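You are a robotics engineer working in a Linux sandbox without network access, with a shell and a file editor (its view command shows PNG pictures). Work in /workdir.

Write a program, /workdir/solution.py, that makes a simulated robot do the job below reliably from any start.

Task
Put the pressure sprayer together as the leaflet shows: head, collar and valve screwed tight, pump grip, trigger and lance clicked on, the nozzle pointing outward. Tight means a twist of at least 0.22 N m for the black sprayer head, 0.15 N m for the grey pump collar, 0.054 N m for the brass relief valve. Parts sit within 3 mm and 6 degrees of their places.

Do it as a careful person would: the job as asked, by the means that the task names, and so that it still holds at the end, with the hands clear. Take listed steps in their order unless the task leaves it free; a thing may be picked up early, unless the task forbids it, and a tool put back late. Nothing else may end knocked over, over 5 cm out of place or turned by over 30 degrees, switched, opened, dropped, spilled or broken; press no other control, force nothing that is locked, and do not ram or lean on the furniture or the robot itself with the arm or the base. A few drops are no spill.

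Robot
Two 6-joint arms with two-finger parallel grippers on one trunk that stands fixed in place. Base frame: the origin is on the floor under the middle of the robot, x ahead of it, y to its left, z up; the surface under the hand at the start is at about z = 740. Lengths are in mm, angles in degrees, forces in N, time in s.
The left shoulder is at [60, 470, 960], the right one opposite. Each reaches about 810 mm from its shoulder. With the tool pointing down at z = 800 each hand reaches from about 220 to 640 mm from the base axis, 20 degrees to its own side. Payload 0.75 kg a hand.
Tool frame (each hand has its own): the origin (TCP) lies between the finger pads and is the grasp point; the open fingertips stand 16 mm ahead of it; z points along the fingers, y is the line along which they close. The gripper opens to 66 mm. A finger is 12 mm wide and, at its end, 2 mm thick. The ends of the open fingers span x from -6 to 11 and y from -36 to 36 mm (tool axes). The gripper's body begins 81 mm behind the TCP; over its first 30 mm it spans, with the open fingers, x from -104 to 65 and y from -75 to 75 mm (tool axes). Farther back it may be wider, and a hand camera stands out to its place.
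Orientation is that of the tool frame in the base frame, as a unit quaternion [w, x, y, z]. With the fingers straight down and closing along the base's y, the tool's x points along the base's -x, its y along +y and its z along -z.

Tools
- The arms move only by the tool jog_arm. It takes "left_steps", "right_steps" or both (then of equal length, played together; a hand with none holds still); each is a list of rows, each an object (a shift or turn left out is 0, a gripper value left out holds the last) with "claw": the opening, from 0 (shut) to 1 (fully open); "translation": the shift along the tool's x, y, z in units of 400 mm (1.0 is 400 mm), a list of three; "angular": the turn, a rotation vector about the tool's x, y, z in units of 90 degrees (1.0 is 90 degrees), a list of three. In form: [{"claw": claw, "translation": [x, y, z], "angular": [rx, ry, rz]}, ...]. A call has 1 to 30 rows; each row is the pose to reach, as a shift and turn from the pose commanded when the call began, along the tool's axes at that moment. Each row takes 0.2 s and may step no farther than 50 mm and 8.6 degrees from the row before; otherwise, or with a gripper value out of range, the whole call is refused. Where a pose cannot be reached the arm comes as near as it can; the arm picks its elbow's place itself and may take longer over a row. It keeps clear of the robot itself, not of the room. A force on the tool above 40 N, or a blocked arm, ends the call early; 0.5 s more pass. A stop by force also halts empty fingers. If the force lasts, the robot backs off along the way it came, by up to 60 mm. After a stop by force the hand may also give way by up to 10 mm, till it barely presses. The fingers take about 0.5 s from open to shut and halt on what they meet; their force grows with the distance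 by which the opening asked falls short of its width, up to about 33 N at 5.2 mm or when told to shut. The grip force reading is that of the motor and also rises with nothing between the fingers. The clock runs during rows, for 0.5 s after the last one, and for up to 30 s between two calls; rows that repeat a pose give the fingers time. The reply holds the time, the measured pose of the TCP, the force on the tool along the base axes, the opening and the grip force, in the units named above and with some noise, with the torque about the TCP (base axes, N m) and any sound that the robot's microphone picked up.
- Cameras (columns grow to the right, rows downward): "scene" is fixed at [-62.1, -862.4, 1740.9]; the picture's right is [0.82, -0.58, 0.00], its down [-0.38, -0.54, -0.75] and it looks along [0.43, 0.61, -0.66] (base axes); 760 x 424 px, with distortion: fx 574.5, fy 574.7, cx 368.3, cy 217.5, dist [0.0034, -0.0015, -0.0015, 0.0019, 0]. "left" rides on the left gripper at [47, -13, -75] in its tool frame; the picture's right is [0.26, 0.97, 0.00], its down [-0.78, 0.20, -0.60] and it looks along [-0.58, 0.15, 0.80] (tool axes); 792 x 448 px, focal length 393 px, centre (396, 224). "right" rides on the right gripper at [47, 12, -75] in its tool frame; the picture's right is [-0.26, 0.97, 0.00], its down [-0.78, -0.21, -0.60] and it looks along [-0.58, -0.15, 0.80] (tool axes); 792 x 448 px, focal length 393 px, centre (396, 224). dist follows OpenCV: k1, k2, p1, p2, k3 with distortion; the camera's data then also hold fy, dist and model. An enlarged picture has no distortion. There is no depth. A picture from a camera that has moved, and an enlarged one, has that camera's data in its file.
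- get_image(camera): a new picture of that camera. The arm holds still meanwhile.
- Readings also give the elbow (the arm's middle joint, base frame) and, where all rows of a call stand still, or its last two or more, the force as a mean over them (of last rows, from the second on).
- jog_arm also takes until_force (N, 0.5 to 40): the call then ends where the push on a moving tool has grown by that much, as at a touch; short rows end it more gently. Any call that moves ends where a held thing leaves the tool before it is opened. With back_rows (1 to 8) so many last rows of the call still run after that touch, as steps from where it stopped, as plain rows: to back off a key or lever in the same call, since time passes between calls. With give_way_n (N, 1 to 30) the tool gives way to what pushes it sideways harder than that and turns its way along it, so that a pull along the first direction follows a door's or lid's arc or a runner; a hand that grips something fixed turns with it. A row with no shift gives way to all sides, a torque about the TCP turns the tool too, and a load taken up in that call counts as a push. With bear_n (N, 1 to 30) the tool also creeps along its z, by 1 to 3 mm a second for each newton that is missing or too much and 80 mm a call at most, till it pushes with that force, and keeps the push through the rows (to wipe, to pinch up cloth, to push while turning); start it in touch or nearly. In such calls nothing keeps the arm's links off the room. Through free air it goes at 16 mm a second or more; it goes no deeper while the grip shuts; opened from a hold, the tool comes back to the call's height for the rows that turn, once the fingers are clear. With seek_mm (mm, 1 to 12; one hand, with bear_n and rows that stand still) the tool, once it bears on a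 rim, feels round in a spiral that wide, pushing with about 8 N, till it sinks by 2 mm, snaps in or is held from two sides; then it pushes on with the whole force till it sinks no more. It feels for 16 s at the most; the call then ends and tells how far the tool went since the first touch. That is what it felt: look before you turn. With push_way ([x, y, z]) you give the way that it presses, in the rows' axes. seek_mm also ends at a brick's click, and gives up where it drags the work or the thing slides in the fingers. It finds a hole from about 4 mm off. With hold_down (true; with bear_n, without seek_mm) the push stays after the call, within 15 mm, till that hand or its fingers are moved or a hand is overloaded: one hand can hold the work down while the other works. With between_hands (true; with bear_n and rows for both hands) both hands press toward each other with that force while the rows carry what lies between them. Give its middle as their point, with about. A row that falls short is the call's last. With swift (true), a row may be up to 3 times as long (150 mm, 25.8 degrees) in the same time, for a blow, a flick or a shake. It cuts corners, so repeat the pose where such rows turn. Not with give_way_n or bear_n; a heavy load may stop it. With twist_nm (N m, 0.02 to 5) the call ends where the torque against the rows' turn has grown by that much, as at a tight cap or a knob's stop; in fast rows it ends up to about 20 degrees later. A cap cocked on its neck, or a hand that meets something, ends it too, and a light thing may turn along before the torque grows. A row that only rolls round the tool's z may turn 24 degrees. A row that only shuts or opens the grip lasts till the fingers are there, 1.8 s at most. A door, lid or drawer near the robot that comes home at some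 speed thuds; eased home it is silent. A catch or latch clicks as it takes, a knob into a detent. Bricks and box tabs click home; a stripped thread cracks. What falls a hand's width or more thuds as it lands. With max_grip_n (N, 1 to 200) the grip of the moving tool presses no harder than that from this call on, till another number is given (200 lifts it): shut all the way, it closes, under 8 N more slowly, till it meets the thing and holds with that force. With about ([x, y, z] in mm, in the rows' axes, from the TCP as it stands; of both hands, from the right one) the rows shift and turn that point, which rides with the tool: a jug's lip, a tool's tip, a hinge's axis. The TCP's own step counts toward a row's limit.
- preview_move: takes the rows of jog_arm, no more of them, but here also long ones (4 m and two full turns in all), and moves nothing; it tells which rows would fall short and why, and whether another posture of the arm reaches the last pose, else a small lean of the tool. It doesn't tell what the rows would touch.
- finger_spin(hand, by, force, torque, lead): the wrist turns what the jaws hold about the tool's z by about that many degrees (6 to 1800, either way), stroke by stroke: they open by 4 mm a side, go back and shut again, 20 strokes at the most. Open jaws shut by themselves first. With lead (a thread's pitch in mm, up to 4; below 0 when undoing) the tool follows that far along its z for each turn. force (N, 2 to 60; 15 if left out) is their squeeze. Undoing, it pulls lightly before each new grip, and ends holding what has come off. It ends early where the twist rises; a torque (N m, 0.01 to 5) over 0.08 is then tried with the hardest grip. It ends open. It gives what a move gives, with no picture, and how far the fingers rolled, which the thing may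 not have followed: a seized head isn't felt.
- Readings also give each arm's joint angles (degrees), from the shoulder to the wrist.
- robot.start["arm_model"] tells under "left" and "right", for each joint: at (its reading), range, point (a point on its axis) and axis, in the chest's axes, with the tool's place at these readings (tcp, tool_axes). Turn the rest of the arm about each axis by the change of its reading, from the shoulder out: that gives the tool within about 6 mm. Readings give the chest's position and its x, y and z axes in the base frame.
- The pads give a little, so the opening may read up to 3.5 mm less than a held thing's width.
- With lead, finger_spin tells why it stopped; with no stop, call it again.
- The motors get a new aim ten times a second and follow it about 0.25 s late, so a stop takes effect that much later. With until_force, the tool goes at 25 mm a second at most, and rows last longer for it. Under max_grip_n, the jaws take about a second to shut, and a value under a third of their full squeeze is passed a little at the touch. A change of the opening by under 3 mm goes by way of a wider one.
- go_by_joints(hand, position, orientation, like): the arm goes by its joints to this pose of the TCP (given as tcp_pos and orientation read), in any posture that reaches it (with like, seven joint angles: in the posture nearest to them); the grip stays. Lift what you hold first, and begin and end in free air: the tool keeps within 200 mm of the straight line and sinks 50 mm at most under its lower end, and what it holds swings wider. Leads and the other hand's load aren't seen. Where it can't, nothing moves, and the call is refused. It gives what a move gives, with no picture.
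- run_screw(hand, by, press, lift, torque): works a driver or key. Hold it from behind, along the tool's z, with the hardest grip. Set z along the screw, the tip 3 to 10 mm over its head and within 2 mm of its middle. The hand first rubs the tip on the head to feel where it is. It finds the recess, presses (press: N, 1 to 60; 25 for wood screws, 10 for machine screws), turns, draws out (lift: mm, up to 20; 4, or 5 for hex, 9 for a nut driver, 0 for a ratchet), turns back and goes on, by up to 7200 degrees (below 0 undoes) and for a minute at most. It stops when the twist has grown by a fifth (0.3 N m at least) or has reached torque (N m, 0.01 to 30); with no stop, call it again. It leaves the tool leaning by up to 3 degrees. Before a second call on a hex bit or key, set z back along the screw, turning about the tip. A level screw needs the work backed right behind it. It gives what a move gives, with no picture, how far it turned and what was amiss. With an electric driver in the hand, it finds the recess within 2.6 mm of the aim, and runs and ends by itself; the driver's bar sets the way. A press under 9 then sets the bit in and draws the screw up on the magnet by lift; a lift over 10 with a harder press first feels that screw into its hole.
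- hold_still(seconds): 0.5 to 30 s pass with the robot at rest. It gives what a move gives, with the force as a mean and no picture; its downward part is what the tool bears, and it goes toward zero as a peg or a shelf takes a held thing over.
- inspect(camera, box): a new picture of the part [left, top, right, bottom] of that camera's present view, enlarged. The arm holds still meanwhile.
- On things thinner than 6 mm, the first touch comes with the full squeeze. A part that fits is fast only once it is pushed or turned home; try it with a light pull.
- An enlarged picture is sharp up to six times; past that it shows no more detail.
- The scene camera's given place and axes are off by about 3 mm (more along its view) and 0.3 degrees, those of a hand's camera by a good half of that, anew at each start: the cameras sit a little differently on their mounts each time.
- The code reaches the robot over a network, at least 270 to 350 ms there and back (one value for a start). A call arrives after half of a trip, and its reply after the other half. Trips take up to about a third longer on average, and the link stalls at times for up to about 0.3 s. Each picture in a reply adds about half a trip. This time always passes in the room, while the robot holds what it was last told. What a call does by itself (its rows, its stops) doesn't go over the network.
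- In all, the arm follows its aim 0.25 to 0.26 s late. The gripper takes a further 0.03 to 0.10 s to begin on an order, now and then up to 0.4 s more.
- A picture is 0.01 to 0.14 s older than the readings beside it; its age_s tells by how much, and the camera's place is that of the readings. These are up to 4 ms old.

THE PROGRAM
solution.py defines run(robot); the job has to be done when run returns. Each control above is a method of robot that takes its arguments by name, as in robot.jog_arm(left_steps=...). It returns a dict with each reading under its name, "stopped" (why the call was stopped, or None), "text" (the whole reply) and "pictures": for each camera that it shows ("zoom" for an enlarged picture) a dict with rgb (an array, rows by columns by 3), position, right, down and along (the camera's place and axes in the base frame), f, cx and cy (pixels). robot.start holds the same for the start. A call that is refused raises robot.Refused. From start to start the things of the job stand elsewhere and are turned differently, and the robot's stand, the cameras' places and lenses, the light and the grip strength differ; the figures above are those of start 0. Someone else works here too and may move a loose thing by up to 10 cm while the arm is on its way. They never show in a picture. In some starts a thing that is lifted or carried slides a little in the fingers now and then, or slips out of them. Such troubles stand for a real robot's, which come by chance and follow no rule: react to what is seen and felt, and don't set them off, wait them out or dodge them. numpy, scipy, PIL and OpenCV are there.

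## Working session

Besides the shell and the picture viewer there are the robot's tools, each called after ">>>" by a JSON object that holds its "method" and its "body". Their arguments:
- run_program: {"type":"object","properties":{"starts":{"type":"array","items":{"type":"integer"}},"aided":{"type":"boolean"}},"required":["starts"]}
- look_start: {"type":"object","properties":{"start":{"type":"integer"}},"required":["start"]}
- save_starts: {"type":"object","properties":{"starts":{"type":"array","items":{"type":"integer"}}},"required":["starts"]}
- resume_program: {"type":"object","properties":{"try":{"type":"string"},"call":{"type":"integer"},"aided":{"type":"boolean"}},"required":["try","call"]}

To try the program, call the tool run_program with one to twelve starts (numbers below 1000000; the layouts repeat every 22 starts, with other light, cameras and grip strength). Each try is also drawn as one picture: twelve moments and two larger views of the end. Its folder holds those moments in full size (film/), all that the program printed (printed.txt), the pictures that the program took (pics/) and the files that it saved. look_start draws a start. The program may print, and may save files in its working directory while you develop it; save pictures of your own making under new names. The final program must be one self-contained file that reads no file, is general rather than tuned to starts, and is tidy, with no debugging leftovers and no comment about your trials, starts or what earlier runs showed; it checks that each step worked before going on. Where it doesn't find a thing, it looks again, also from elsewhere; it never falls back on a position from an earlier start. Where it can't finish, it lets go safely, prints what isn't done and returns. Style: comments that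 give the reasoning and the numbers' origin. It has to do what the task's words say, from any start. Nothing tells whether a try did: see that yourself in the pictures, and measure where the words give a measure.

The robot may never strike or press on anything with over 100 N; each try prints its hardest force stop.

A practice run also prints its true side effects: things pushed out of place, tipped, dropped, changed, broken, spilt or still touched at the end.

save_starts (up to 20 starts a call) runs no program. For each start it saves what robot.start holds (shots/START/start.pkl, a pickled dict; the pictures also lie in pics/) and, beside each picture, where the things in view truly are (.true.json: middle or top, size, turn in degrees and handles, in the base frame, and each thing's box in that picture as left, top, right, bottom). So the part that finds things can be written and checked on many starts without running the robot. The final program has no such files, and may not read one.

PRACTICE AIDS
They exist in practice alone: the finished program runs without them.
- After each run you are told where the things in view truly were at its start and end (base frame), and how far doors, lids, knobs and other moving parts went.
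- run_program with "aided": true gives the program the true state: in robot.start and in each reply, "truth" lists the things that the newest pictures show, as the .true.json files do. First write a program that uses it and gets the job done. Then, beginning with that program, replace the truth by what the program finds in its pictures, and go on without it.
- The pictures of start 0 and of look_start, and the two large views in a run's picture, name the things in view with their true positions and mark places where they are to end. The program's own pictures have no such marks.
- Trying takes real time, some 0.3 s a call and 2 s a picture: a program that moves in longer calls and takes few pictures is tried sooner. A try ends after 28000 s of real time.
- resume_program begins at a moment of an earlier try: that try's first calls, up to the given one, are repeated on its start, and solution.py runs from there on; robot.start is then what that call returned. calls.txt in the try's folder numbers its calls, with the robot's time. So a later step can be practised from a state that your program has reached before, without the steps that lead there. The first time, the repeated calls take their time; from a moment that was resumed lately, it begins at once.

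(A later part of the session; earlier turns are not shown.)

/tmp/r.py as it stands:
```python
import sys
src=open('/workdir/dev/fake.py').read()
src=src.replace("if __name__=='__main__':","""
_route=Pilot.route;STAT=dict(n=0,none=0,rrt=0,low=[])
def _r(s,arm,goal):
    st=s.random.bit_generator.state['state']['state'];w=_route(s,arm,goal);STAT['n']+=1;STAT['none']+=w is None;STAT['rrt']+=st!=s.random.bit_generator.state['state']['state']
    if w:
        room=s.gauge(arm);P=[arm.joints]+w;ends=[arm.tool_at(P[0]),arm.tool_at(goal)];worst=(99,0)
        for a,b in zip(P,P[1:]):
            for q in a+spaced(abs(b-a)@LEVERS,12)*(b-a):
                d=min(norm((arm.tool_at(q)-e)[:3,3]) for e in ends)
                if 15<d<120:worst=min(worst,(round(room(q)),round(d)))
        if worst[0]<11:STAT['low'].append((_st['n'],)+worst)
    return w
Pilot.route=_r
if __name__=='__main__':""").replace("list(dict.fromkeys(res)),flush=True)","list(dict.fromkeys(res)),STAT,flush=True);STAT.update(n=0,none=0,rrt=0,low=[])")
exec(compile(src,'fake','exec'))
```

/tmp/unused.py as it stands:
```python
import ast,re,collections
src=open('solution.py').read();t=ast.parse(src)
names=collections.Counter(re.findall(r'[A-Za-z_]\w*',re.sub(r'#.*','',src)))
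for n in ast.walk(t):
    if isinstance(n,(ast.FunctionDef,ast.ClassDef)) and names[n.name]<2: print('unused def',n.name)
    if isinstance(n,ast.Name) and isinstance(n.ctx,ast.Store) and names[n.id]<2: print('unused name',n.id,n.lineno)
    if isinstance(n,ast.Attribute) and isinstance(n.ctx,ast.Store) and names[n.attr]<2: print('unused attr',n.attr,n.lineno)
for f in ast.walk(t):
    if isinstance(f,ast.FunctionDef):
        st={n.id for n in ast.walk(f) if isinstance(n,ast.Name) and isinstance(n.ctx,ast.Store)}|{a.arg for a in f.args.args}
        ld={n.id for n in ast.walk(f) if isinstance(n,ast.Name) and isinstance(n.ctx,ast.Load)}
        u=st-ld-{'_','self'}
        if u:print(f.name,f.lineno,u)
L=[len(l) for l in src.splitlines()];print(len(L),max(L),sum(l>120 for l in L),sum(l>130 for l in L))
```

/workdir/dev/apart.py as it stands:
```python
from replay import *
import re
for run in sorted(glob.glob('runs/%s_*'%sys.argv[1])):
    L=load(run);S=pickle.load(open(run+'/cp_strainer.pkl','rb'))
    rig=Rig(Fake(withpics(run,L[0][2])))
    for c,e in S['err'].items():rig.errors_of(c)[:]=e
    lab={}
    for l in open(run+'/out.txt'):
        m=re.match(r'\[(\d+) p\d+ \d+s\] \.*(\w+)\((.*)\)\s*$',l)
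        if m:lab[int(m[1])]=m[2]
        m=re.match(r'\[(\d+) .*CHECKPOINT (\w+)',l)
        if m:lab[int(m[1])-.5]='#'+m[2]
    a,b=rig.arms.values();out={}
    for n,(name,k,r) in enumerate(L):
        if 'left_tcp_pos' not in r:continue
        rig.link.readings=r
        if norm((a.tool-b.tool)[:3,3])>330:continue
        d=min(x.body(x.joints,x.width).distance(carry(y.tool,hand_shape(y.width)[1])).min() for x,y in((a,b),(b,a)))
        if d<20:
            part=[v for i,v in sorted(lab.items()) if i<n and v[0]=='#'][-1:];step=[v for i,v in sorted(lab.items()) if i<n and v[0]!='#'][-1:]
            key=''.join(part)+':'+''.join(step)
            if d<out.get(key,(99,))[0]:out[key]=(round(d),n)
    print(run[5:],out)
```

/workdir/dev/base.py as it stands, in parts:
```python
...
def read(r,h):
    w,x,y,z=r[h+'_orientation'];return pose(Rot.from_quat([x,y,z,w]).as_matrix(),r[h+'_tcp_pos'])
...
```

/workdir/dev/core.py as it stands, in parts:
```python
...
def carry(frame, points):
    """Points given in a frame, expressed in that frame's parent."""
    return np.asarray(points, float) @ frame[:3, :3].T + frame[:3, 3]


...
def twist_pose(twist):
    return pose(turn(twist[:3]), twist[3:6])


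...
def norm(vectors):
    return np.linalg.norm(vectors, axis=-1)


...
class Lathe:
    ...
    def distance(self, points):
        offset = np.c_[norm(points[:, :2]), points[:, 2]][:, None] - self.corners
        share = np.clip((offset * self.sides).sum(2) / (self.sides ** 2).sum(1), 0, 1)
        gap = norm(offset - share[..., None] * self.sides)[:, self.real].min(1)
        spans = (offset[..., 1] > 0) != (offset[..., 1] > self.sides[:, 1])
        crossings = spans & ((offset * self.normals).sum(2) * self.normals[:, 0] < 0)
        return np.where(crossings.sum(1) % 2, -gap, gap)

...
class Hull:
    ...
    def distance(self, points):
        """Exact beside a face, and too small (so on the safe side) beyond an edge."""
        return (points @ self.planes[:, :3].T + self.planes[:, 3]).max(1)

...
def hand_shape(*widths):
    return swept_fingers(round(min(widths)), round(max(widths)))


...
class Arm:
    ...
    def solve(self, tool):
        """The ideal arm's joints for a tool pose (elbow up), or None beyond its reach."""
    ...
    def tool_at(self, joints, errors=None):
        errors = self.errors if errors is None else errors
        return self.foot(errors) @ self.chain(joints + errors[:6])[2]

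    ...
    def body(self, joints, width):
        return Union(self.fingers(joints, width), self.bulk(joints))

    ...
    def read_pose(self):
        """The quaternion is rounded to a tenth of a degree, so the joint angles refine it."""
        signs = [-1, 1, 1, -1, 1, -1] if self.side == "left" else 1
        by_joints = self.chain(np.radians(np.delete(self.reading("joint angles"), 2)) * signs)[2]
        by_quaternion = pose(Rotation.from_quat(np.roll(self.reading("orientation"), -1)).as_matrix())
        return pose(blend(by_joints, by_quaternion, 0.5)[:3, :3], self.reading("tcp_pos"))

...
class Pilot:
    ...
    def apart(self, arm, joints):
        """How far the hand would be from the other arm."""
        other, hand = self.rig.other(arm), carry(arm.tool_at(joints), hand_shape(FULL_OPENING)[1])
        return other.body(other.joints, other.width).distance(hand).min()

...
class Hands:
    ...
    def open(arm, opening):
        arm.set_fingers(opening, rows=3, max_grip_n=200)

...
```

```bash
cd /workdir && sed -n 1,45p src/10_geometry.py; sed -n 140,240p src/85_screwing.py; cat src/55_finding.py
```

```text
"""Puts the pressure sprayer together, in the leaflet's order.

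The parts fit with under a millimetre of play, but the arms are soft and their readings are
several degrees off. So the program goes by what it sees:

1. Both hands look over the table. The wood grain in their pictures calibrates arms and cameras.
2. The parts are found by colour, and measured by fitting the edges of their models.
3. The flask is set down where an upright hand can work over it.
4. For each part one hand grasps and carries, and the other watches from the side. Part and
   mouth are measured in the same pictures, so that what is left of the arms' errors drops out.
5. Head, collar and valve are turned until the measured twist exceeds the task's figure;
   grip, trigger and lance are pressed until their catch is heard. Before the lance goes on,
   one more stroke proves that head and collar are still tight.

Each part is measured in its place before the next is begun. After any trouble the part is looked
for anew and its step is repeated. Lengths are in mm and forces in N. Angles are in degrees, except
for joint angles and twists of a pose, which are in radians.
"""
import contextlib
import functools
import itertools
import re

import cv2
import numpy as np
from scipy.spatial import ConvexHull
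from scipy.spatial.transform import Rotation

TABLE_Z, BOARD_THICKNESS = 740.0, 9.0
UP = np.array([0.0, 0.0, 1.0])
SIDES = ("left", "right")


class Trouble(Exception):
    """A step did not work; the message says what was seen or felt."""


class NoWay(Trouble):
    """A move was not begun, because it is out of reach or something is in the way."""


class Lost(Exception):
    """The job can't be finished."""


        arm.set_fingers(0, max_grip_n=200)
        arm.follow([arm.pressing(arm.joints, push(self.sprayer, self.part, self.thread.press))], 0.15, rest=1)
        arm.send(self.rolling(arm.aim, 10))
        twist = self.mean_twist(count, SLOW_STROKE - 10) - friction
        arm.relax()
        Hands.open(arm, self.opening)
        self.turned(SLOW_STROKE)
        return twist

    def look(self):
        """Follows the sprayer, which walks a little with each stroke. Returns the part's height over its seat."""
        sprayer, part, arms = self.sprayer, self.part, [self.arm, self.watcher]
        if part is sprayer.head:
            if not sprayer.find_head(self.eyes.views(arms, sprayer.outline()), 2.0):
                raise Trouble("the head is no longer seen on its thread")
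            sprayer.stand(part.pose[:3, 3])
            return self.gap
        gap, views = self.gap, sprayer.locate(arms)
        part.local = sprayer.place(part, STEPS[part.name].seat + gap)
        if self.thread.lean:
            views = self.eyes.views(arms, carry(part.pose, part.skin), 20)
        doubts = {part: doubt(part, 0.5, [1, 1, 2]), sprayer.head: doubt(sprayer.head, 0, 0.7, 1)}
        if part not in self.eyes.fit(views, doubts) or not sprayer.holds(part):
            raise Trouble(f"the {part.name} is no longer seen on its thread")
        sprayer.align()
        if self.thread.lean:        # the fingers hide the valve's foot, so its height is left to the count of turns
            part.local = shift(z=gap - self.gap) @ part.local
        return self.gap

    @property
    def gap(self):
        return self.sprayer.offset(self.part)[2, 3]

    def begin(self):
        """Takes both hands to their places, and returns the gap."""
        sprayer = self.sprayer
        self.take_place()
        whole = [self.part, sprayer.flask, *sprayer.fitted]
        self.pilot.watch(self.watcher, sprayer.head.points(40), 300, 20, ignore=whole)
        return self.look()

    def run_down(self, angle):
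        """Quick strokes; short ones go four at a time."""
        while angle > 20:
            span = self.take_place()
            count = min(round(angle / span), 4) if self.thread.lean else 1
            self.strokes(min(span, angle + 20), count)
            angle -= span * count
            self.look()

    def run(self):
        """Runs the part down by what its gap calls for and then feels the twist, until that is high enough."""
        thread, name = self.thread, self.part.name
        gap = self.begin()
        angle, twists = 360 * gap / thread.lead, [0.0, 0.0]
        for _ in range(11):
            self.run_down(angle)
            if self.gap > max(SEATED, gap - 0.5 * thread.lead * angle / 360):
                raise Trouble(f"the {name} doesn't go down its thread")
            self.take_place()
            twists.append(self.tighten())
            gap = self.look()
            # Near the mark one stroke is too uncertain, so there the mean of three has to clear it.
            if twists[-1] > thread.twist + 5 * TWIST_ERROR or np.mean(twists[-3:]) > 1.4 * thread.twist:
                break
            angle = 40 if twists[-1] > thread.twist else max(100, 360 * gap / thread.lead)
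        else:
            raise Trouble(f"the {name} doesn't get tight")
        self.pilot.back_off(self.arm)
        if thread.lean and not self.sprayer.look_at(self.part, [self.watcher, self.arm]):
            raise Trouble(f"the {name} is no longer seen on its thread")

    def prove(self, twist):
        """Slow strokes on this tight part, until it and the thread below it have borne clearly more than `twist`."""
        self.begin()
        for _ in range(3):
            self.take_place()
            borne = self.tighten()
            self.sprayer.turn(-SLOW_STROKE)
            self.look()
            if borne > twist + 2 * TWIST_ERROR:
                return self.pilot.back_off(self.arm)
        raise Trouble(f"the sprayer gives way to a twist on the {self.part.name}")

    def turn_sprayer(self, angle):
        """Turns the whole sprayer by this tight part, in the direction that tightens it."""
        wanted = self.sprayer.heading - angle
        self.begin()
        for _ in range(4):
            angle = (self.sprayer.heading - wanted + 20) % 360 - 20
            if angle < 8:
                break
            angle = min(angle + 3, self.take_place())
            self.strokes(angle)
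            self.sprayer.turn(-angle)
            self.look()
        self.pilot.back_off(self.arm)


# --------------------------------------------------------------------------------------
# Finding things: the views vote by colour on a grid over the table, and edges decide
# --------------------------------------------------------------------------------------

FOUND = 0.33    # in whole pictures a part matches by 0.4 to 0.7, another thing by under 0.3
CELL = 4.0
GRID_CORNER, GRID_CELLS = np.array([200.0, -640.0]), (160, 320)     # all that the hands can reach


def step_up(values, middle, width):
    return np.clip((values - middle) / width + 0.5, 0, 1)


def likeness(rgb, board, colour):
    """From 0 to 1 for each pixel. Colours count as logarithms against the bare board's, which takes out light
    and colour cast. Wood gets yellower and a little redder as it gets darker; parts lie off that line."""
    red, green, blue = cv2.split(cv2.log(rgb / board + np.float32(0.03)))
    light = (red + green) / 2
    redness, yellowness = red - green, light - blue
    beyond_wood = redness - np.minimum(0.4 * yellowness, 0.4)
    teal = step_up(-beyond_wood, 0.13, 0.1)
    if colour == "teal":
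        return teal * (yellowness < 0.3)
    if colour == "red":
        return step_up(beyond_wood, 0.2, 0.16) * (light > -1.8)
    if colour == "yellow":
        return step_up(yellowness + 1.25 * light - np.clip(redness, 0, 0.2), 0.14, 0.2) * (beyond_wood < 0.05)
    if colour == "black":
        return step_up(-light - 0.9 * np.maximum(yellowness, 0), 0.6, 0.4) * (1 - teal)
    if colour == "pale":
        return step_up(-yellowness - 0.55 * light, 0.09, 0.08) * (1 - teal) * (beyond_wood < 0.1)
    return step_up(-yellowness, -0.08, 0.16)        # the board, against the table


class Tints:
    """A wide view, the board's colour in it, and which of its pixels count: not those that show the robot.

    `boards` keeps each camera's newest colour of the board.
    """

    def __init__(self, view, boards):
        self.view, size = view, view.rgb.shape[1::-1]
        spots = np.array(list(itertools.product(range(450, 700, 15), range(-330, 331, 15), [TABLE_Z])), float)
        spots = spots[in_sight(view, spots, [])]
        if len(spots) > 25:
            boards[view.camera] = np.median(view.sample(spots[:, None], 1.0)[:, 0], axis=0) + 1
        self.board = boards.get(view.camera, np.full(3, 255, np.float32))
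        pixels = np.stack(np.meshgrid(*[np.arange(4, length, 8) for length in size]), -1)
        rays, eye = view.rays(pixels.reshape(-1, 2)), view.frame[:3, 3]
        ends = eye + rays * ((eye[2] - TABLE_Z) / np.maximum(-rays[:, 2:], 0.05))
        self.hidden = view.robot.hides(ends, eye, margin=1.0).reshape(pixels.shape[:2]) | (view.camera not in boards)
        self.behind = ends.reshape(*pixels.shape[:2], 3)

    def free(self, backdrop=None):
        """1 in the pixels that count. `backdrop` tells what of the table's plane may lie behind them."""
        hidden = self.hidden | ~backdrop(self.behind) if backdrop else self.hidden
        return 1 - cv2.resize(cv2.dilate(hidden.astype(np.uint8), np.ones((3, 3))), self.view.rgb.shape[1::-1])


def vote(tints, colour, heights, known=(), backdrop=None):
    """For each cell (x, y, height), the share of the views that show the colour there."""
    sums = np.zeros((len(heights), *GRID_CELLS, 2), np.float32)
    for tint in tints:
        view, free = tint.view, tint.free(backdrop)
        for thing in known:
            pixels, depth = view.project(carry(thing.pose_in(view), thing.skin))
            if (depth > 20).any():
                outline = cv2.convexHull(pixels[depth > 20].astype(np.int32))
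                cv2.polylines(cv2.fillConvexPoly(free, outline, 0), [outline], True, 0, 5)
        layers = cv2.blur(np.dstack([likeness(view.rgb, tint.board, colour) * free, free]).astype(np.float32), (3, 3))
        lens = np.array([[view.focal, 0, view.centre[0]], [0, view.focal, view.centre[1]], [0, 0, 1]])
        for total, height in zip(sums, heights):
            cells = np.array([[0, CELL, GRID_CORNER[0]], [CELL, 0, GRID_CORNER[1]], [0, 0, height], [0, 0, 1]])
            warp = lens @ inverse(view.frame)[:3] @ cells
            rows, columns = map(np.arange, GRID_CELLS)
            ahead = np.add.outer(warp[2, 1] * rows, warp[2, 0] * columns) > 20 - warp[2, 2]
            seen = cv2.warpPerspective(layers, warp, GRID_CELLS[::-1], flags=cv2.INTER_LINEAR | cv2.WARP_INVERSE_MAP)
            cv2.add(total, seen, total, ahead.view(np.uint8))
    return np.moveaxis(sums[..., 0] / (sums[..., 1] + 0.7), 0, -1)


def best_views(views, thing, things, count):
    """The views that show the thing largest and most whole, from differing sides."""
    points = thing.points(12)
    others = [other for other in things if other is not thing]
    ways = np.array([view.frame[:3, 3] - thing.centre for view in views])
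    worth = np.array([in_sight(view, points, others).mean() ** 2 * view.focal for view in views]) / norm(ways)
    chosen = []
    while len(chosen) < count and worth.max() > 0:
        chosen.append(views[worth.argmax()])
        way, worth[worth.argmax()] = ways[worth.argmax()], 0
        worth *= np.clip(0.3 + norm(unit(ways) - unit(way)), 0, 1)
    return chosen


class World:
    """The parts and the board, and where they are."""

    def __init__(self):
        self.parts = {part.name: part for part in make_parts()}
        self.fixtures = {fixture.name: fixture for fixture in make_fixtures()}
        self.board = self.fixtures["board"]

    @property
    def things(self):
        return [thing for thing in [*self.parts.values(), *self.fixtures.values()] if thing.local is not None]

    def small_things(self, ignore):
        """All but the board and the leaflet."""
        return [thing for thing in self.things if thing not in ignore and thing.radius < 150]

    def off_board(self, points):
        """How far the points lie outside the board's outline."""
        return (abs(carry(inverse(self.board.local), points)[..., :2]) - self.board.skin[:, :2].max(0)).max(-1)

    def ground(self, points, margin=0.0):
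        return TABLE_Z + BOARD_THICKNESS * (self.off_board(points) < margin)

    def clearance(self, spots, ignore):
        """How far, seen from above, each spot is from the things on the table."""
        skins = [carry(thing.pose, thing.skin[::5]) for thing in self.small_things(ignore)]
        return np.min([norm(spots[:, None, :2] - skin[:, :2]).min(1) for skin in skins], axis=0)

    def find_board(self, tints):
        """Slides the board's outline over the votes: pale wood inside it, the table's outside."""
        top = TABLE_Z + BOARD_THICKNESS
        votes, best = vote(tints, "board", [top])[..., 0], -np.inf
        cells = np.stack(np.meshgrid(np.arange(-70, 71) * CELL, np.arange(-125, 126) * CELL, 0, indexing="ij"), -1)
        for yaw in np.arange(-12, 12.1, 1.0):
            self.board.local = spin(yaw)
            outside = self.off_board(cells[:, :, 0])
            inner, outer = (-20 < outside) & (outside < -2), (2 < outside) & (outside < 20)
            outline = inner / inner.sum() - outer / outer.sum()
            contrast = cv2.filter2D(votes, -1, outline, borderType=cv2.BORDER_REPLICATE)
            if contrast.max() > best:
                cell = np.array(np.unravel_index(contrast.argmax(), contrast.shape))
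                best, guess = contrast.max(), shift(*(GRID_CORNER + cell * CELL), top) @ spin(yaw)
        self.board.local = guess

    def board_corners(self, views):
        """Where the views have the corners of the board's top, if it need not be level."""
        self.fit_board(views)
        flat = self.board.local
        Fit(views, {self.board: spread([0.5, 0.8, 0.2], np.array([2, 2, 3]))}, [])
        seen, self.board.local = self.board.local, flat
        return carry(seen, list(itertools.product((-160, 160), (-420, 420), [0])))

    def fit_board(self, views):
        if Fit(views, {self.board: spread([0, 0, 0.5], np.array([4, 4, 0]))}, []).quality[self.board] < 0.3:
            raise Trouble("the kit's board is not to be seen")
        for fixture in self.fixtures.values():
            fixture.local = self.board.local

    def on_table(self, points):
        """The table reaches 350 mm from the board's middle towards the robot, and 590 to each side."""
        x, y, _ = np.moveaxis(carry(inverse(self.board.local), points), -1, 0)
        return (x > -340) & (abs(y) < 570) & (x < np.where((y > 80) & (y < 450), 250, 168))

    def guesses(self, part, tints):
        """For each patch of the part's colour, the likeliest ways for it to stand or lie there; the best first."""
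        known = self.small_things([part])
        heights = np.arange(TABLE_Z + 2, TABLE_Z + 2 * part.radius + 20, CELL)
        cells = np.stack(np.meshgrid(*map(np.arange, GRID_CELLS), 0, indexing="ij"), -1) * CELL + np.r_[GRID_CORNER, 0]
        backdrop = self.on_table if part.colour == "pale" else None     # the wall and the leaflet are pale too
        votes = vote(tints, part.colour, heights, known, backdrop) * self.on_table(cells)
        heat = cv2.GaussianBlur((votes ** 3).sum(2), (0, 0), part.radius / CELL / 4)
        inside, around = part.probes()
        reach = np.linspace(-1, 1, 13) * (part.radius / 2.5 + 6)
        patches = []
        for _ in range(4):
            cell, found = np.array(np.unravel_index(heat.argmax(), heat.shape)), []
            cv2.circle(heat, cell[::-1].tolist(), int(part.radius / CELL / 2 + 4), 0, -1)
            spots = np.array(list(itertools.product(reach, reach, [0]))) + np.r_[GRID_CORNER + cell * CELL, 0]
            spots[:, 2] = self.ground(spots)
            for rest in part.rests(4 if part.turned else 14):
                means = []
                for probes in (inside, around):
                    index = ((spots[:, None] + carry(rest, probes) - np.r_[GRID_CORNER, heights[0]]) / CELL).round()
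                    means.append(votes.take(np.ravel_multi_index(index.astype(int).T, votes.shape, "clip")).mean(0))
                merit = means[0] - 0.7 * means[1]
                found.append((merit.max() * (1.25 if rest[2, 2] > 0.99 else 1), shift(*spots[merit.argmax()]) @ rest))
            patches.append(sorted(found, key=lambda guess: -guess[0])[:8])
        patches.sort(key=lambda found: -found[0][0])
        return [[frame for merit, frame in found if merit > max(0.6 * found[0][0], 0.02)] for found in patches]

    def try_pose(self, part, frame, views, doubt=3.0):
        """Fits the part from this guess, and returns how well it matches."""
        part.local, part.arm = frame, None
        views = best_views(views, part, self.things, 5)
        if not views:
            return 0.0
        # A part stands square unless it lies on its side or on the board's edge. The flask's cone
        # would fit 5 mm lower as well, so the flask is kept on the ground.
        outside = self.off_board(carry(frame, part.skin))
        square = abs(frame[2, 2]) > 0.999 and (outside.max() < -4 or outside.min() > 4)
        lean, height = (0.5, 0.3 if part.name == "flask" else 2.0) if square else (9.0, 2.5)
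        doubts = {part: spread([lean, lean, 0 if part.turned else 6], np.array([doubt, doubt, height]))}
        return Fit(views, doubts, self.things).quality[part]

    def find(self, part, tints, least=FOUND):
        """Looks for the part in these views. Returns how well it matches at best; under `least` it isn't found."""
        views, best = [tint.view for tint in tints], (0.0, None)
        if part.name in HOLDERS:
            best = self.try_pose(part, self.board.local @ HOLDERS[part.name], views, 1.5), part.local
        for guesses in self.guesses(part, tints) if best[0] < FOUND else []:
            for rank, guess in enumerate(guesses):
                quality = self.try_pose(part, guess, views) - 0.004 * rank
                if quality > best[0]:
                    best = quality, part.local
                if rank == 0 and quality > FOUND + 0.15 and part.local[2, 2] > 0.99 and part.turned:
                    break
            if best[0] > FOUND + 0.1:
                break
        part.local = best[1] if best[0] > least else None
        return best[0]
```

```bash
cd /workdir && python3 - <<'E'
s=open('dev/apart.py').read()
s=s.replace("""        rig.link.readings=r
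        if norm((a.tool-b.tool)[:3,3])>330:continue
        d=min(x.body(x.joints,x.width).distance(carry(y.tool,hand_shape(y.width)[1])).min() for x,y in((a,b),(b,a)))
""","""        d=99
        for x,y in((a,b),(b,a)):
            rows=k.get(x.side+'_steps',[])
            if rows:
                T=x.read_pose();yb=y.body(y.joints,y.width);yt=y.tool;yp=carry(yt,hand_shape(y.width)[1])
            for row in rows if len(rows)>3 else rows[-1:]:
                q=x.solve(T@twist_pose(np.r_[np.array(row['angular'])*np.pi/2,np.array(row['translation'])*400]))
                if q is None or norm((x.tool_at(q)-yt)[:3,3])>300:continue
                d=min(d,x.body(q,x.width).distance(yp).min(),yb.distance(carry(x.tool_at(q),hand_shape(x.width)[1])).min())
        rig.link.readings=r
""").replace("if d<20:","if d<14:")
open('dev/apart2.py','w').write(s)
E
./py dev/apart2.py 052 > /tmp/pa.txt & ./py dev/apart2.py 050 > /tmp/pb.txt; wait; cat /tmp/pa.txt /tmp/pb.txt; tail -1 /tmp/fa.txt
```

```text
052_start222 {}
052_start224 {}
052_start225 {}
052_start226 {}
052_start227 {}
052_start228 {'#seal:line_up': (5, 180), '#head:grasp': (8, 183), '#trigger:click': (12, 923)}
052_start229 {}
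052_start230 {}
052_start231 {'#seal:line_up': (-2, 172), '#head:grasp': (7, 181)}
052_start232 {}
052_start233 {}
052_start234 {'#seal:line_up': (10, 190), '#head:grasp': (6, 193)}
050_start191 {}
050_start192 {'#head:release': (10, 263)}
050_start193 {'#seal:line_up': (7, 166), '#head:grasp': (12, 169)}
050_start194 {}
050_start195 {'#seal:line_up': (14, 176)}
050_start196 {}
050_start197 {}
050_start198 {}
050_start199 {'#seal:line_up': (6, 191), '#head:grasp': (14, 194)}
050_start200 {}
050_start201 {}
050_start206 {}
20 t1064 cpu100 [302. -40.] [] {'n': 67, 'none': 0, 'rrt': 3, 'low': []}
```

```bash
cd /workdir && ps aux | grep r.py | head -3; tail -5 /tmp/fakea/out.txt | cut -c1-200; tail -2 /tmp/fa.txt
```

```text
agent    14871  0.0  0.0   4320  2660 ?        S    04:52   0:00 grep r.py
[4932 p1258 1007s] .settle(R) -> 0.99  
[4933 p1258 1009s] .settle(R) -> 0.21  
[4934 p1258 1010s] .settle(R) -> 0.21  
[4936 p1258 1013s] grasp -> plan(r c1.4 h27 pitch75 roll0 yaw0) w14.6 q[ 16.  62.  40.  14.  72. -71.] 
[4937 p1258 1015s] hold_over(R)
19 t1004 cpu80 [294.  24.] [] {'n': 63, 'none': 0, 'rrt': 3, 'low': [(3782, 8, 21)]}
20 t1064 cpu100 [302. -40.] [] {'n': 67, 'none': 0, 'rrt': 3, 'low': []}
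```

```bash
cd /workdir && ./build && python3 /tmp/unused.py; awk 'length>120' solution.py | head; grep -nE "open\(|pickle|truth|say\(" solution.py | grep -v "Hands.open\|self.open\|def open"; cp solution.py cache/solution_054.py; sleep 20; tail -1 /tmp/fa.txt
```

```text
hides 285 {'eye'}
surface 288 {'step'}
edges 291 {'eye'}
2876 120 0 0
532:    What is read differs from the truth by `errors`: an offset in each joint, a twist of the
21 t1048 cpu144 [340.  50.] [] {'n': 66, 'none': 0, 'rrt': 4, 'low': []}
```

>>> {"method": "run_program", "body": {"starts": [235,236,237,238,239,240,241,242,243,244,245,253]}}

```text
start 235: the program ran to its end; ended at 1742 s after 1025 calls; force stops 0; side effects: none; picture: runs/054_start235/film.png
truly, at the start (base frame, mm): teal sprayer flask middle [588.0, 149.0, 824.0], turned -86.0 degrees; white strainer tube middle [484.0, 454.0, 797.0], turned -36.0 degrees; red neck seal middle [460.0, 283.0, 759.0], turned -89.0 degrees; brass pump barrel middle [376.0, 114.0, 799.0], turned 43.0 degrees; piston rod middle [466.0, -77.0, 820.0], turned -89.0 degrees; black sprayer head middle [608.0, 302.0, 780.0], turned 114.0 degrees; grey pump collar middle [408.0, -15.0, 758.0], turned 56.0 degrees; yellow pump grip middle [401.0, -90.0, 764.0], turned 173.0 degrees; brass relief valve middle [457.0, -116.0, 761.0], turned -52.0 degrees; red thumb trigger middle [425.0, -225.0, 760.0], turned 89.0 degrees; brass spray lance middle [579.0, -270.0, 789.0], turned -89.0 degrees; sprayer kit board middle [554.0, 54.0, 776.0], turned -89.0 degrees
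truly, at the end (base frame, mm): teal sprayer flask middle [268.0, -69.0, 815.0], turned 70.0 degrees; white strainer tube middle [268.0, -70.0, 853.0], turned -18.0 degrees; red neck seal middle [268.0, -70.0, 895.0], turned 148.0 degrees; black sprayer head middle [260.0, -85.0, 907.0], turned 63.0 degrees; grey pump collar middle [268.0, -69.0, 937.0], turned 122.0 degrees; yellow pump grip middle [268.0, -69.0, 969.0], turned 85.0 degrees; brass relief valve middle [250.0, -105.0, 925.0], turned -64.0 degrees; red thumb trigger middle [237.0, -132.0, 924.0], turned 145.0 degrees; brass spray lance middle [299.0, -11.0, 945.0], turned 63.0 degrees
The sprayer is put together.

start 236: the program ran to its end; ended at 1797 s after 993 calls; force stops 0; side effects: none; picture: runs/054_start236/film.png
truly, at the start (base frame, mm): teal sprayer flask middle [533.0, 43.0, 824.0], turned -78.0 degrees; white strainer tube middle [653.0, 12.0, 797.0], turned 110.0 degrees; red neck seal middle [470.0, 170.0, 759.0], turned -90.0 degrees; brass pump barrel middle [539.0, 163.0, 808.0], turned -20.0 degrees; piston rod middle [470.0, -190.0, 820.0], turned -90.0 degrees; black sprayer head middle [584.0, 331.0, 780.0], turned -134.0 degrees; grey pump collar middle [640.0, -98.0, 758.0], turned 178.0 degrees; yellow pump grip middle [310.0, -290.0, 755.0], turned -156.0 degrees; brass relief valve middle [424.0, -119.0, 761.0], turned -25.0 degrees; red thumb trigger middle [628.0, -170.0, 760.0], turned 178.0 degrees; brass spray lance middle [580.0, -385.0, 789.0], turned -90.0 degrees; sprayer kit board middle [560.0, -60.0, 776.0], turned -90.0 degrees
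truly, at the end (base frame, mm): teal sprayer flask middle [309.0, -67.0, 815.0], turned -7.0 degrees; white strainer tube middle [309.0, -67.0, 853.0], turned 80.0 degrees; red neck seal middle [309.0, -67.0, 895.0], turned 114.0 degrees; brass pump barrel middle [309.0, -67.0, 882.0], turned 69.0 degrees; black sprayer head middle [304.0, -85.0, 907.0], turned 74.0 degrees; grey pump collar middle [309.0, -67.0, 937.0], turned 164.0 degrees; yellow pump grip middle [309.0, -67.0, 969.0], turned 99.0 degrees; brass relief valve middle [297.0, -106.0, 925.0], turned -68.0 degrees; red thumb trigger middle [289.0, -135.0, 924.0], turned -139.0 degrees; brass spray lance middle [327.0, -4.0, 945.0], turned 73.0 degrees
The sprayer is put together.

start 237: the program ran to its end; ended at 2061 s after 1134 calls; force stops 0; side effects: none; picture: runs/054_start237/film.png
truly, at the start (base frame, mm): teal sprayer flask middle [421.0, 78.0, 821.0], turned -88.0 degrees; white strainer tube middle [692.0, 52.0, 797.0], turned -122.0 degrees; red neck seal middle [520.0, 320.0, 759.0], turned -90.0 degrees; brass pump barrel middle [480.0, 168.0, 808.0], turned 105.0 degrees; piston rod middle [520.0, -40.0, 820.0], turned -90.0 degrees; black sprayer head middle [699.0, 334.0, 780.0], turned -143.0 degrees; grey pump collar middle [459.0, -281.0, 758.0], turned -166.0 degrees; yellow pump grip middle [427.0, -85.0, 759.0], turned 91.0 degrees; brass relief valve middle [432.0, -22.0, 752.0], turned -100.0 degrees; red thumb trigger middle [472.0, -141.0, 760.0], turned -6.0 degrees; brass spray lance middle [630.0, -235.0, 789.0], turned -90.0 degrees; sprayer kit board middle [610.0, 90.0, 776.0], turned -90.0 degrees
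truly, at the end (base frame, mm): teal sprayer flask middle [295.0, 110.0, 815.0], turned 171.0 degrees; white strainer tube middle [296.0, 109.0, 853.0], turned -104.0 degrees; red neck seal middle [296.0, 109.0, 895.0], turned -161.0 degrees; brass pump barrel middle [296.0, 110.0, 882.0], turned -108.0 degrees; piston rod middle [296.0, 110.0, 898.0], turned -125.0 degrees; black sprayer head middle [297.0, 128.0, 907.0], turned -96.0 degrees; grey pump collar middle [295.0, 110.0, 937.0], turned -50.0 degrees; yellow pump grip middle [296.0, 110.0, 969.0], turned -42.0 degrees; red thumb trigger middle [303.0, 180.0, 924.0], turned 53.0 degrees; brass spray lance middle [288.0, 44.0, 945.0], turned -97.0 degrees
trigger: the trigger is not home
The sprayer is put together.

start 238: the program ran to its end; ended at 1960 s after 1124 calls; force stops 0; side effects: none; picture: runs/054_start238/film.png
truly, at the start (base frame, mm): teal sprayer flask middle [520.0, 57.0, 824.0], turned 7.0 degrees; white strainer tube middle [417.0, 349.0, 797.0], turned 7.0 degrees; red neck seal middle [472.0, 203.0, 759.0], turned -91.0 degrees; brass pump barrel middle [653.0, 38.0, 808.0], turned -47.0 degrees; piston rod middle [467.0, -157.0, 820.0], turned -91.0 degrees; black sprayer head middle [707.0, 192.0, 780.0], turned 157.0 degrees; grey pump collar middle [390.0, -61.0, 755.0], turned 99.0 degrees; yellow pump grip middle [677.0, -139.0, 764.0], turned -66.0 degrees; brass relief valve middle [408.0, -184.0, 761.0], turned 119.0 degrees; red thumb trigger middle [665.0, -363.0, 760.0], turned -112.0 degrees; brass spray lance middle [575.0, -353.0, 789.0], turned -91.0 degrees; sprayer kit board middle [559.0, -28.0, 776.0], turned -91.0 degrees
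truly, at the end (base frame, mm): teal sprayer flask middle [293.0, 32.0, 815.0], turned 21.0 degrees; white strainer tube middle [293.0, 32.0, 853.0], turned -71.0 degrees; red neck seal middle [294.0, 32.0, 895.0], turned 54.0 degrees; brass pump barrel middle [293.0, 32.0, 882.0], turned 117.0 degrees; piston rod middle [293.0, 33.0, 898.0], turned 6.0 degrees; black sprayer head middle [292.0, 50.0, 907.0], turned -89.0 degrees; grey pump collar middle [293.0, 32.0, 937.0], turned -106.0 degrees; yellow pump grip middle [293.0, 33.0, 969.0], turned 142.0 degrees; brass spray lance middle [294.0, -34.0, 945.0], turned -89.0 degrees
head: the head keeps landing on the seal
trigger: the trigger is not home
The sprayer is put together.

start 239: the program ran to its end; ended at 1745 s after 991 calls; force stops 0; side effects: none; picture: runs/054_start239/film.png
truly, at the start (base frame, mm): teal sprayer flask middle [368.0, -190.0, 820.0], turned -41.0 degrees; white strainer tube middle [408.0, 93.0, 797.0], turned -144.0 degrees; red neck seal middle [474.0, 184.0, 759.0], turned -90.0 degrees; brass pump barrel middle [665.0, 41.0, 808.0], turned -53.0 degrees; piston rod middle [473.0, -176.0, 820.0], turned -90.0 degrees; black sprayer head middle [614.0, 234.0, 780.0], turned -119.0 degrees; grey pump collar middle [394.0, -79.0, 755.0], turned 170.0 degrees; yellow pump grip middle [647.0, -240.0, 764.0], turned 153.0 degrees; brass relief valve middle [601.0, -135.0, 761.0], turned -177.0 degrees; red thumb trigger middle [439.0, -384.0, 760.0], turned 90.0 degrees; brass spray lance middle [583.0, -371.0, 789.0], turned -90.0 degrees; sprayer kit board middle [563.0, -46.0, 776.0], turned -90.0 degrees
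truly, at the end (base frame, mm): teal sprayer flask middle [285.0, 21.0, 815.0], turned -172.0 degrees; red neck seal middle [286.0, 22.0, 895.0], turned 50.0 degrees; brass pump barrel middle [286.0, 21.0, 882.0], turned -43.0 degrees; piston rod middle [286.0, 21.0, 898.0], turned 2.0 degrees; black sprayer head middle [282.0, 39.0, 907.0], turned -79.0 degrees; grey pump collar middle [285.0, 21.0, 937.0], turned -53.0 degrees; yellow pump grip middle [286.0, 21.0, 969.0], turned -3.0 degrees; brass relief valve middle [277.0, 60.0, 925.0], turned 45.0 degrees; red thumb trigger middle [272.0, 90.0, 924.0], turned -65.0 degrees; brass spray lance middle [298.0, -44.0, 945.0], turned -80.0 degrees
The sprayer is put together.

start 240: the program ran to its end; ended at 1798 s after 1008 calls; force stops 0; side effects: none; picture: runs/054_start240/film.png
truly, at the start (base frame, mm): teal sprayer flask middle [380.0, -8.0, 822.0], turned 11.0 degrees; white strainer tube middle [680.0, 61.0, 797.0], turned 165.0 degrees; red neck seal middle [467.0, 240.0, 759.0], turned -90.0 degrees; brass pump barrel middle [452.0, 325.0, 808.0], turned 25.0 degrees; piston rod middle [468.0, -120.0, 820.0], turned -90.0 degrees; black sprayer head middle [608.0, 368.0, 780.0], turned -105.0 degrees; grey pump collar middle [520.0, -290.0, 758.0], turned -151.0 degrees; yellow pump grip middle [531.0, -181.0, 764.0], turned -96.0 degrees; brass relief valve middle [431.0, 92.0, 761.0], turned -171.0 degrees; red thumb trigger middle [612.0, -32.0, 760.0], turned -104.0 degrees; brass spray lance middle [578.0, -315.0, 789.0], turned -90.0 degrees; sprayer kit board middle [558.0, 10.0, 776.0], turned -90.0 degrees
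truly, at the end (base frame, mm): teal sprayer flask middle [271.0, -25.0, 815.0], turned 142.0 degrees; white strainer tube middle [271.0, -26.0, 853.0], turned -157.0 degrees; red neck seal middle [272.0, -26.0, 895.0], turned 130.0 degrees; brass pump barrel middle [271.0, -25.0, 882.0], turned -141.0 degrees; piston rod middle [271.0, -25.0, 898.0], turned 113.0 degrees; black sprayer head middle [280.0, -41.0, 907.0], turned 119.0 degrees; grey pump collar middle [271.0, -25.0, 937.0], turned -60.0 degrees; yellow pump grip middle [271.0, -25.0, 969.0], turned -125.0 degrees; brass relief valve middle [290.0, -60.0, 925.0], turned 130.0 degrees; red thumb trigger middle [305.0, -86.0, 924.0], turned -13.0 degrees; brass spray lance middle [238.0, 32.0, 945.0], turned 119.0 degrees
The sprayer is put together.

start 241: the program ran to its end; ended at 1855 s after 1041 calls; force stops 0; side effects: none; picture: runs/054_start241/film.png
truly, at the start (base frame, mm): teal sprayer flask middle [633.0, 311.0, 824.0], turned 101.0 degrees; white strainer tube middle [471.0, 352.0, 797.0], turned -31.0 degrees; red neck seal middle [520.0, 270.0, 759.0], turned -90.0 degrees; brass pump barrel middle [493.0, 446.0, 808.0], turned -48.0 degrees; piston rod middle [520.0, -90.0, 820.0], turned -90.0 degrees; black sprayer head middle [703.0, 95.0, 780.0], turned -122.0 degrees; grey pump collar middle [440.0, -151.0, 755.0], turned -176.0 degrees; yellow pump grip middle [467.0, -40.0, 764.0], turned -24.0 degrees; brass relief valve middle [481.0, 93.0, 761.0], turned 67.0 degrees; red thumb trigger middle [714.0, -306.0, 760.0], turned -32.0 degrees; brass spray lance middle [630.0, -285.0, 789.0], turned -90.0 degrees
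truly, at the end (base frame, mm): teal sprayer flask middle [353.0, 60.0, 815.0], turned -6.0 degrees; piston rod middle [353.0, 61.0, 898.0], turned 58.0 degrees; black sprayer head middle [359.0, 78.0, 907.0], turned -108.0 degrees; grey pump collar middle [353.0, 60.0, 937.0], turned 47.0 degrees; yellow pump grip middle [353.0, 61.0, 969.0], turned -129.0 degrees; brass relief valve middle [365.0, 98.0, 925.0], turned -125.0 degrees; red thumb trigger middle [375.0, 127.0, 924.0], turned 160.0 degrees; brass spray lance middle [332.0, -2.0, 945.0], turned -109.0 degrees
The sprayer is put together.

start 242: the program ran to its end; ended at 2587 s after 1578 calls; force stops 0; side effects: sp lance is still touched; picture: runs/054_start242/film.png
truly, at the start (base frame, mm): teal sprayer flask middle [446.0, 37.0, 824.0], turned -162.0 degrees; white strainer tube middle [355.0, -130.0, 759.0], turned 61.0 degrees; red neck seal middle [471.0, 232.0, 759.0], turned -90.0 degrees; brass pump barrel middle [686.0, 148.0, 808.0], turned -175.0 degrees; piston rod middle [474.0, -128.0, 820.0], turned -90.0 degrees; black sprayer head middle [527.0, 416.0, 780.0], turned 173.0 degrees; grey pump collar middle [672.0, -152.0, 758.0], turned -77.0 degrees; yellow pump grip middle [541.0, -71.0, 764.0], turned 121.0 degrees; brass relief valve middle [519.0, -231.0, 761.0], turned 78.0 degrees; red thumb trigger middle [418.0, -300.0, 760.0], turned -129.0 degrees; brass spray lance middle [585.0, -322.0, 789.0], turned -90.0 degrees; sprayer kit board middle [563.0, 3.0, 776.0], turned -90.0 degrees
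truly, at the end (base frame, mm): teal sprayer flask middle [347.0, -46.0, 815.0], turned -80.0 degrees; white strainer tube middle [347.0, -46.0, 853.0], turned 9.0 degrees; red neck seal middle [347.0, -47.0, 895.0], turned -42.0 degrees; brass pump barrel middle [347.0, -46.0, 882.0], turned -147.0 degrees; piston rod middle [347.0, -45.0, 898.0], turned 11.0 degrees; black sprayer head middle [329.0, -45.0, 907.0], turned -4.0 degrees; grey pump collar middle [347.0, -46.0, 937.0], turned -92.0 degrees; yellow pump grip middle [347.0, -45.0, 970.0], turned -102.0 degrees; brass relief valve middle [307.0, -44.0, 925.0], turned 10.0 degrees; red thumb trigger middle [277.0, -42.0, 924.0], turned 153.0 degrees; brass spray lance middle [320.0, -610.0, 1040.0], turned -21.0 degrees
valve: the valve doesn't get tight
lance: the lance is not to be seen in the fingers
lance: the lance is not to be seen in the fingers
lance: the lance is not to be seen in the fingers
lance: the left hand finds no place to look from
lance: the left hand finds no place to look from
lance: the left hand finds no place to look from
lance: the left hand finds no place to look from
lance: the left hand finds no place to look from
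lance: the left hand finds no place to look from
Stopped, because the lance would not go on in 9 attempts. Not done: lance.

start 243: the program ran to its end; ended at 1850 s after 1017 calls; force stops 0; side effects: none; picture: runs/054_start243/film.png
truly, at the start (base frame, mm): teal sprayer flask middle [486.0, 43.0, 824.0], turned -66.0 degrees; white strainer tube middle [512.0, 429.0, 797.0], turned 64.0 degrees; red neck seal middle [470.0, 270.0, 759.0], turned -90.0 degrees; brass pump barrel middle [590.0, 378.0, 808.0], turned 150.0 degrees; piston rod middle [470.0, -90.0, 820.0], turned -90.0 degrees; black sprayer head middle [617.0, 183.0, 780.0], turned 157.0 degrees; grey pump collar middle [386.0, 162.0, 754.0], turned 158.0 degrees; yellow pump grip middle [309.0, -132.0, 755.0], turned -14.0 degrees; brass relief valve middle [478.0, -359.0, 761.0], turned -57.0 degrees; red thumb trigger middle [657.0, -86.0, 760.0], turned -86.0 degrees; brass spray lance middle [580.0, -285.0, 789.0], turned -90.0 degrees; sprayer kit board middle [560.0, 40.0, 776.0], turned -90.0 degrees
truly, at the end (base frame, mm): teal sprayer flask middle [287.0, 46.0, 815.0], turned -143.0 degrees; piston rod middle [288.0, 46.0, 898.0], turned 29.0 degrees; black sprayer head middle [281.0, 63.0, 907.0], turned -71.0 degrees; grey pump collar middle [287.0, 46.0, 937.0], turned 108.0 degrees; yellow pump grip middle [288.0, 46.0, 969.0], turned -176.0 degrees; brass relief valve middle [274.0, 84.0, 925.0], turned -115.0 degrees; red thumb trigger middle [264.0, 112.0, 924.0], turned 170.0 degrees; brass spray lance middle [309.0, -17.0, 945.0], turned -72.0 degrees
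flask: the left arm was stopped in row 7 (left hand): the held thing left the tool; the commanded pose is now the measured one
The sprayer is put together.

start 244: the program ran to its end; ended at 1795 s after 1032 calls; force stops 0; side effects: none; picture: runs/054_start244/film.png
truly, at the start (base frame, mm): teal sprayer flask middle [469.0, -71.0, 824.0], turned -17.0 degrees; white strainer tube middle [461.0, 357.0, 797.0], turned 133.0 degrees; red neck seal middle [470.0, 170.0, 759.0], turned -90.0 degrees; brass pump barrel middle [675.0, 143.0, 808.0], turned -137.0 degrees; piston rod middle [470.0, -190.0, 820.0], turned -90.0 degrees; black sprayer head middle [637.0, -30.0, 780.0], turned 22.0 degrees; grey pump collar middle [544.0, -200.0, 758.0], turned 161.0 degrees; yellow pump grip middle [493.0, -331.0, 764.0], turned 78.0 degrees; brass relief valve middle [377.0, -14.0, 752.0], turned 40.0 degrees; red thumb trigger middle [516.0, -407.0, 760.0], turned 115.0 degrees; brass spray lance middle [580.0, -385.0, 789.0], turned -90.0 degrees; sprayer kit board middle [560.0, -60.0, 776.0], turned -90.0 degrees
truly, at the end (base frame, mm): teal sprayer flask middle [292.0, 120.0, 815.0], turned 83.0 degrees; white strainer tube middle [292.0, 120.0, 853.0], turned 153.0 degrees; red neck seal middle [291.0, 120.0, 895.0], turned -173.0 degrees; brass pump barrel middle [292.0, 119.0, 882.0], turned -81.0 degrees; piston rod middle [292.0, 119.0, 898.0], turned 103.0 degrees; black sprayer head middle [297.0, 137.0, 907.0], turned -106.0 degrees; grey pump collar middle [292.0, 120.0, 937.0], turned 149.0 degrees; yellow pump grip middle [292.0, 119.0, 969.0], turned -25.0 degrees; red thumb trigger middle [312.0, 187.0,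 924.0], turned -51.0 degrees; brass spray lance middle [274.0, 56.0, 945.0], turned -105.0 degrees
The sprayer is put together.

start 245: the program ran to its end; ended at 1748 s after 998 calls; force stops 0; side effects: none; picture: runs/054_start245/film.png
truly, at the start (base frame, mm): teal sprayer flask middle [575.0, -30.0, 824.0], turned -136.0 degrees; white strainer tube middle [679.0, 234.0, 797.0], turned 151.0 degrees; red neck seal middle [470.0, 170.0, 759.0], turned -90.0 degrees; brass pump barrel middle [539.0, 304.0, 808.0], turned 132.0 degrees; piston rod middle [470.0, -190.0, 820.0], turned -90.0 degrees; black sprayer head middle [575.0, 126.0, 780.0], turned -4.0 degrees; grey pump collar middle [417.0, -103.0, 758.0], turned 29.0 degrees; yellow pump grip middle [492.0, -332.0, 764.0], turned -9.0 degrees; brass relief valve middle [667.0, -135.0, 761.0], turned -141.0 degrees; red thumb trigger middle [574.0, -463.0, 760.0], turned -177.0 degrees; brass spray lance middle [580.0, -385.0, 789.0], turned -90.0 degrees
truly, at the end (base frame, mm): teal sprayer flask middle [297.0, -56.0, 815.0], turned 92.0 degrees; white strainer tube middle [296.0, -56.0, 853.0], turned 1.0 degrees; red neck seal middle [297.0, -55.0, 895.0], turned -24.0 degrees; brass pump barrel middle [297.0, -56.0, 882.0], turned -12.0 degrees; black sprayer head middle [279.0, -58.0, 907.0], turned 8.0 degrees; grey pump collar middle [297.0, -56.0, 937.0], turned 84.0 degrees; yellow pump grip middle [297.0, -55.0, 969.0], turned 14.0 degrees; brass relief valve middle [258.0, -61.0, 925.0], turned -162.0 degrees; red thumb trigger middle [228.0, -65.0, 924.0], turned 145.0 degrees; brass spray lance middle [363.0, -48.0, 945.0], turned 6.0 degrees
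The sprayer is put together.

start 253: the program ran to its end; ended at 1725 s after 996 calls; force stops 0; side effects: none; picture: runs/054_start253/film.png
truly, at the start (base frame, mm): teal sprayer flask middle [568.0, 69.0, 824.0], turned 13.0 degrees; white strainer tube middle [677.0, 288.0, 797.0], turned -68.0 degrees; red neck seal middle [470.0, 270.0, 759.0], turned -90.0 degrees; brass pump barrel middle [324.0, 172.0, 799.0], turned 17.0 degrees; piston rod middle [470.0, -90.0, 820.0], turned -90.0 degrees; black sprayer head middle [534.0, 456.0, 780.0], turned -26.0 degrees; grey pump collar middle [429.0, 37.0, 758.0], turned 139.0 degrees; yellow pump grip middle [516.0, -49.0, 764.0], turned 74.0 degrees; brass relief valve middle [637.0, -109.0, 761.0], turned 77.0 degrees; red thumb trigger middle [514.0, -230.0, 760.0], turned 58.0 degrees; brass spray lance middle [580.0, -285.0, 789.0], turned -90.0 degrees; sprayer kit board middle [560.0, 40.0, 776.0], turned -90.0 degrees
truly, at the end (base frame, mm): teal sprayer flask middle [235.0, -59.0, 815.0], turned 86.0 degrees; white strainer tube middle [235.0, -58.0, 853.0], turned -6.0 degrees; red neck seal middle [235.0, -59.0, 895.0], turned -94.0 degrees; brass pump barrel middle [234.0, -58.0, 882.0], turned -143.0 degrees; piston rod middle [235.0, -59.0, 898.0], turned 55.0 degrees; black sprayer head middle [249.0, -48.0, 907.0], turned -143.0 degrees; grey pump collar middle [235.0, -59.0, 937.0], turned 89.0 degrees; yellow pump grip middle [235.0, -59.0, 970.0], turned 55.0 degrees; brass spray lance middle [182.0, -99.0, 945.0], turned -142.0 degrees
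The sprayer is put together.
```

```bash
cd /workdir && grep -H "" runs/054*/printed.txt | cut -c1-200
```

```text
runs/054_start235/printed.txt:The sprayer is put together.
runs/054_start236/printed.txt:The sprayer is put together.
runs/054_start237/printed.txt:trigger: the trigger is not home
runs/054_start237/printed.txt:The sprayer is put together.
runs/054_start238/printed.txt:head: the head keeps landing on the seal
runs/054_start238/printed.txt:trigger: the trigger is not home
runs/054_start238/printed.txt:The sprayer is put together.
runs/054_start239/printed.txt:The sprayer is put together.
runs/054_start240/printed.txt:The sprayer is put together.
runs/054_start241/printed.txt:The sprayer is put together.
runs/054_start242/printed.txt:valve: the valve doesn't get tight
runs/054_start242/printed.txt:lance: the lance is not to be seen in the fingers
runs/054_start242/printed.txt:lance: the lance is not to be seen in the fingers
runs/054_start242/printed.txt:lance: the lance is not to be seen in the fingers
runs/054_start242/printed.txt:lance: the left hand finds no place to look from
runs/054_start242/printed.txt:lance: the left hand finds no place to look from
runs/054_start242/printed.txt:lance: the left hand finds no place to look from
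runs/054_start242/printed.txt:lance: the left hand finds no place to look from
runs/054_start242/printed.txt:lance: the left hand finds no place to look from
runs/054_start242/printed.txt:lance: the left hand finds no place to look from
runs/054_start242/printed.txt:Stopped, because the lance would not go on in 9 attempts. Not done: lance.
runs/054_start243/printed.txt:flask: the left arm was stopped in row 7 (left hand): the held thing left the tool; the commanded pose is now the measured one
runs/054_start243/printed.txt:The sprayer is put together.
runs/054_start244/printed.txt:The sprayer is put together.
runs/054_start245/printed.txt:The sprayer is put together.
runs/054_start253/printed.txt:The sprayer is put together.
```

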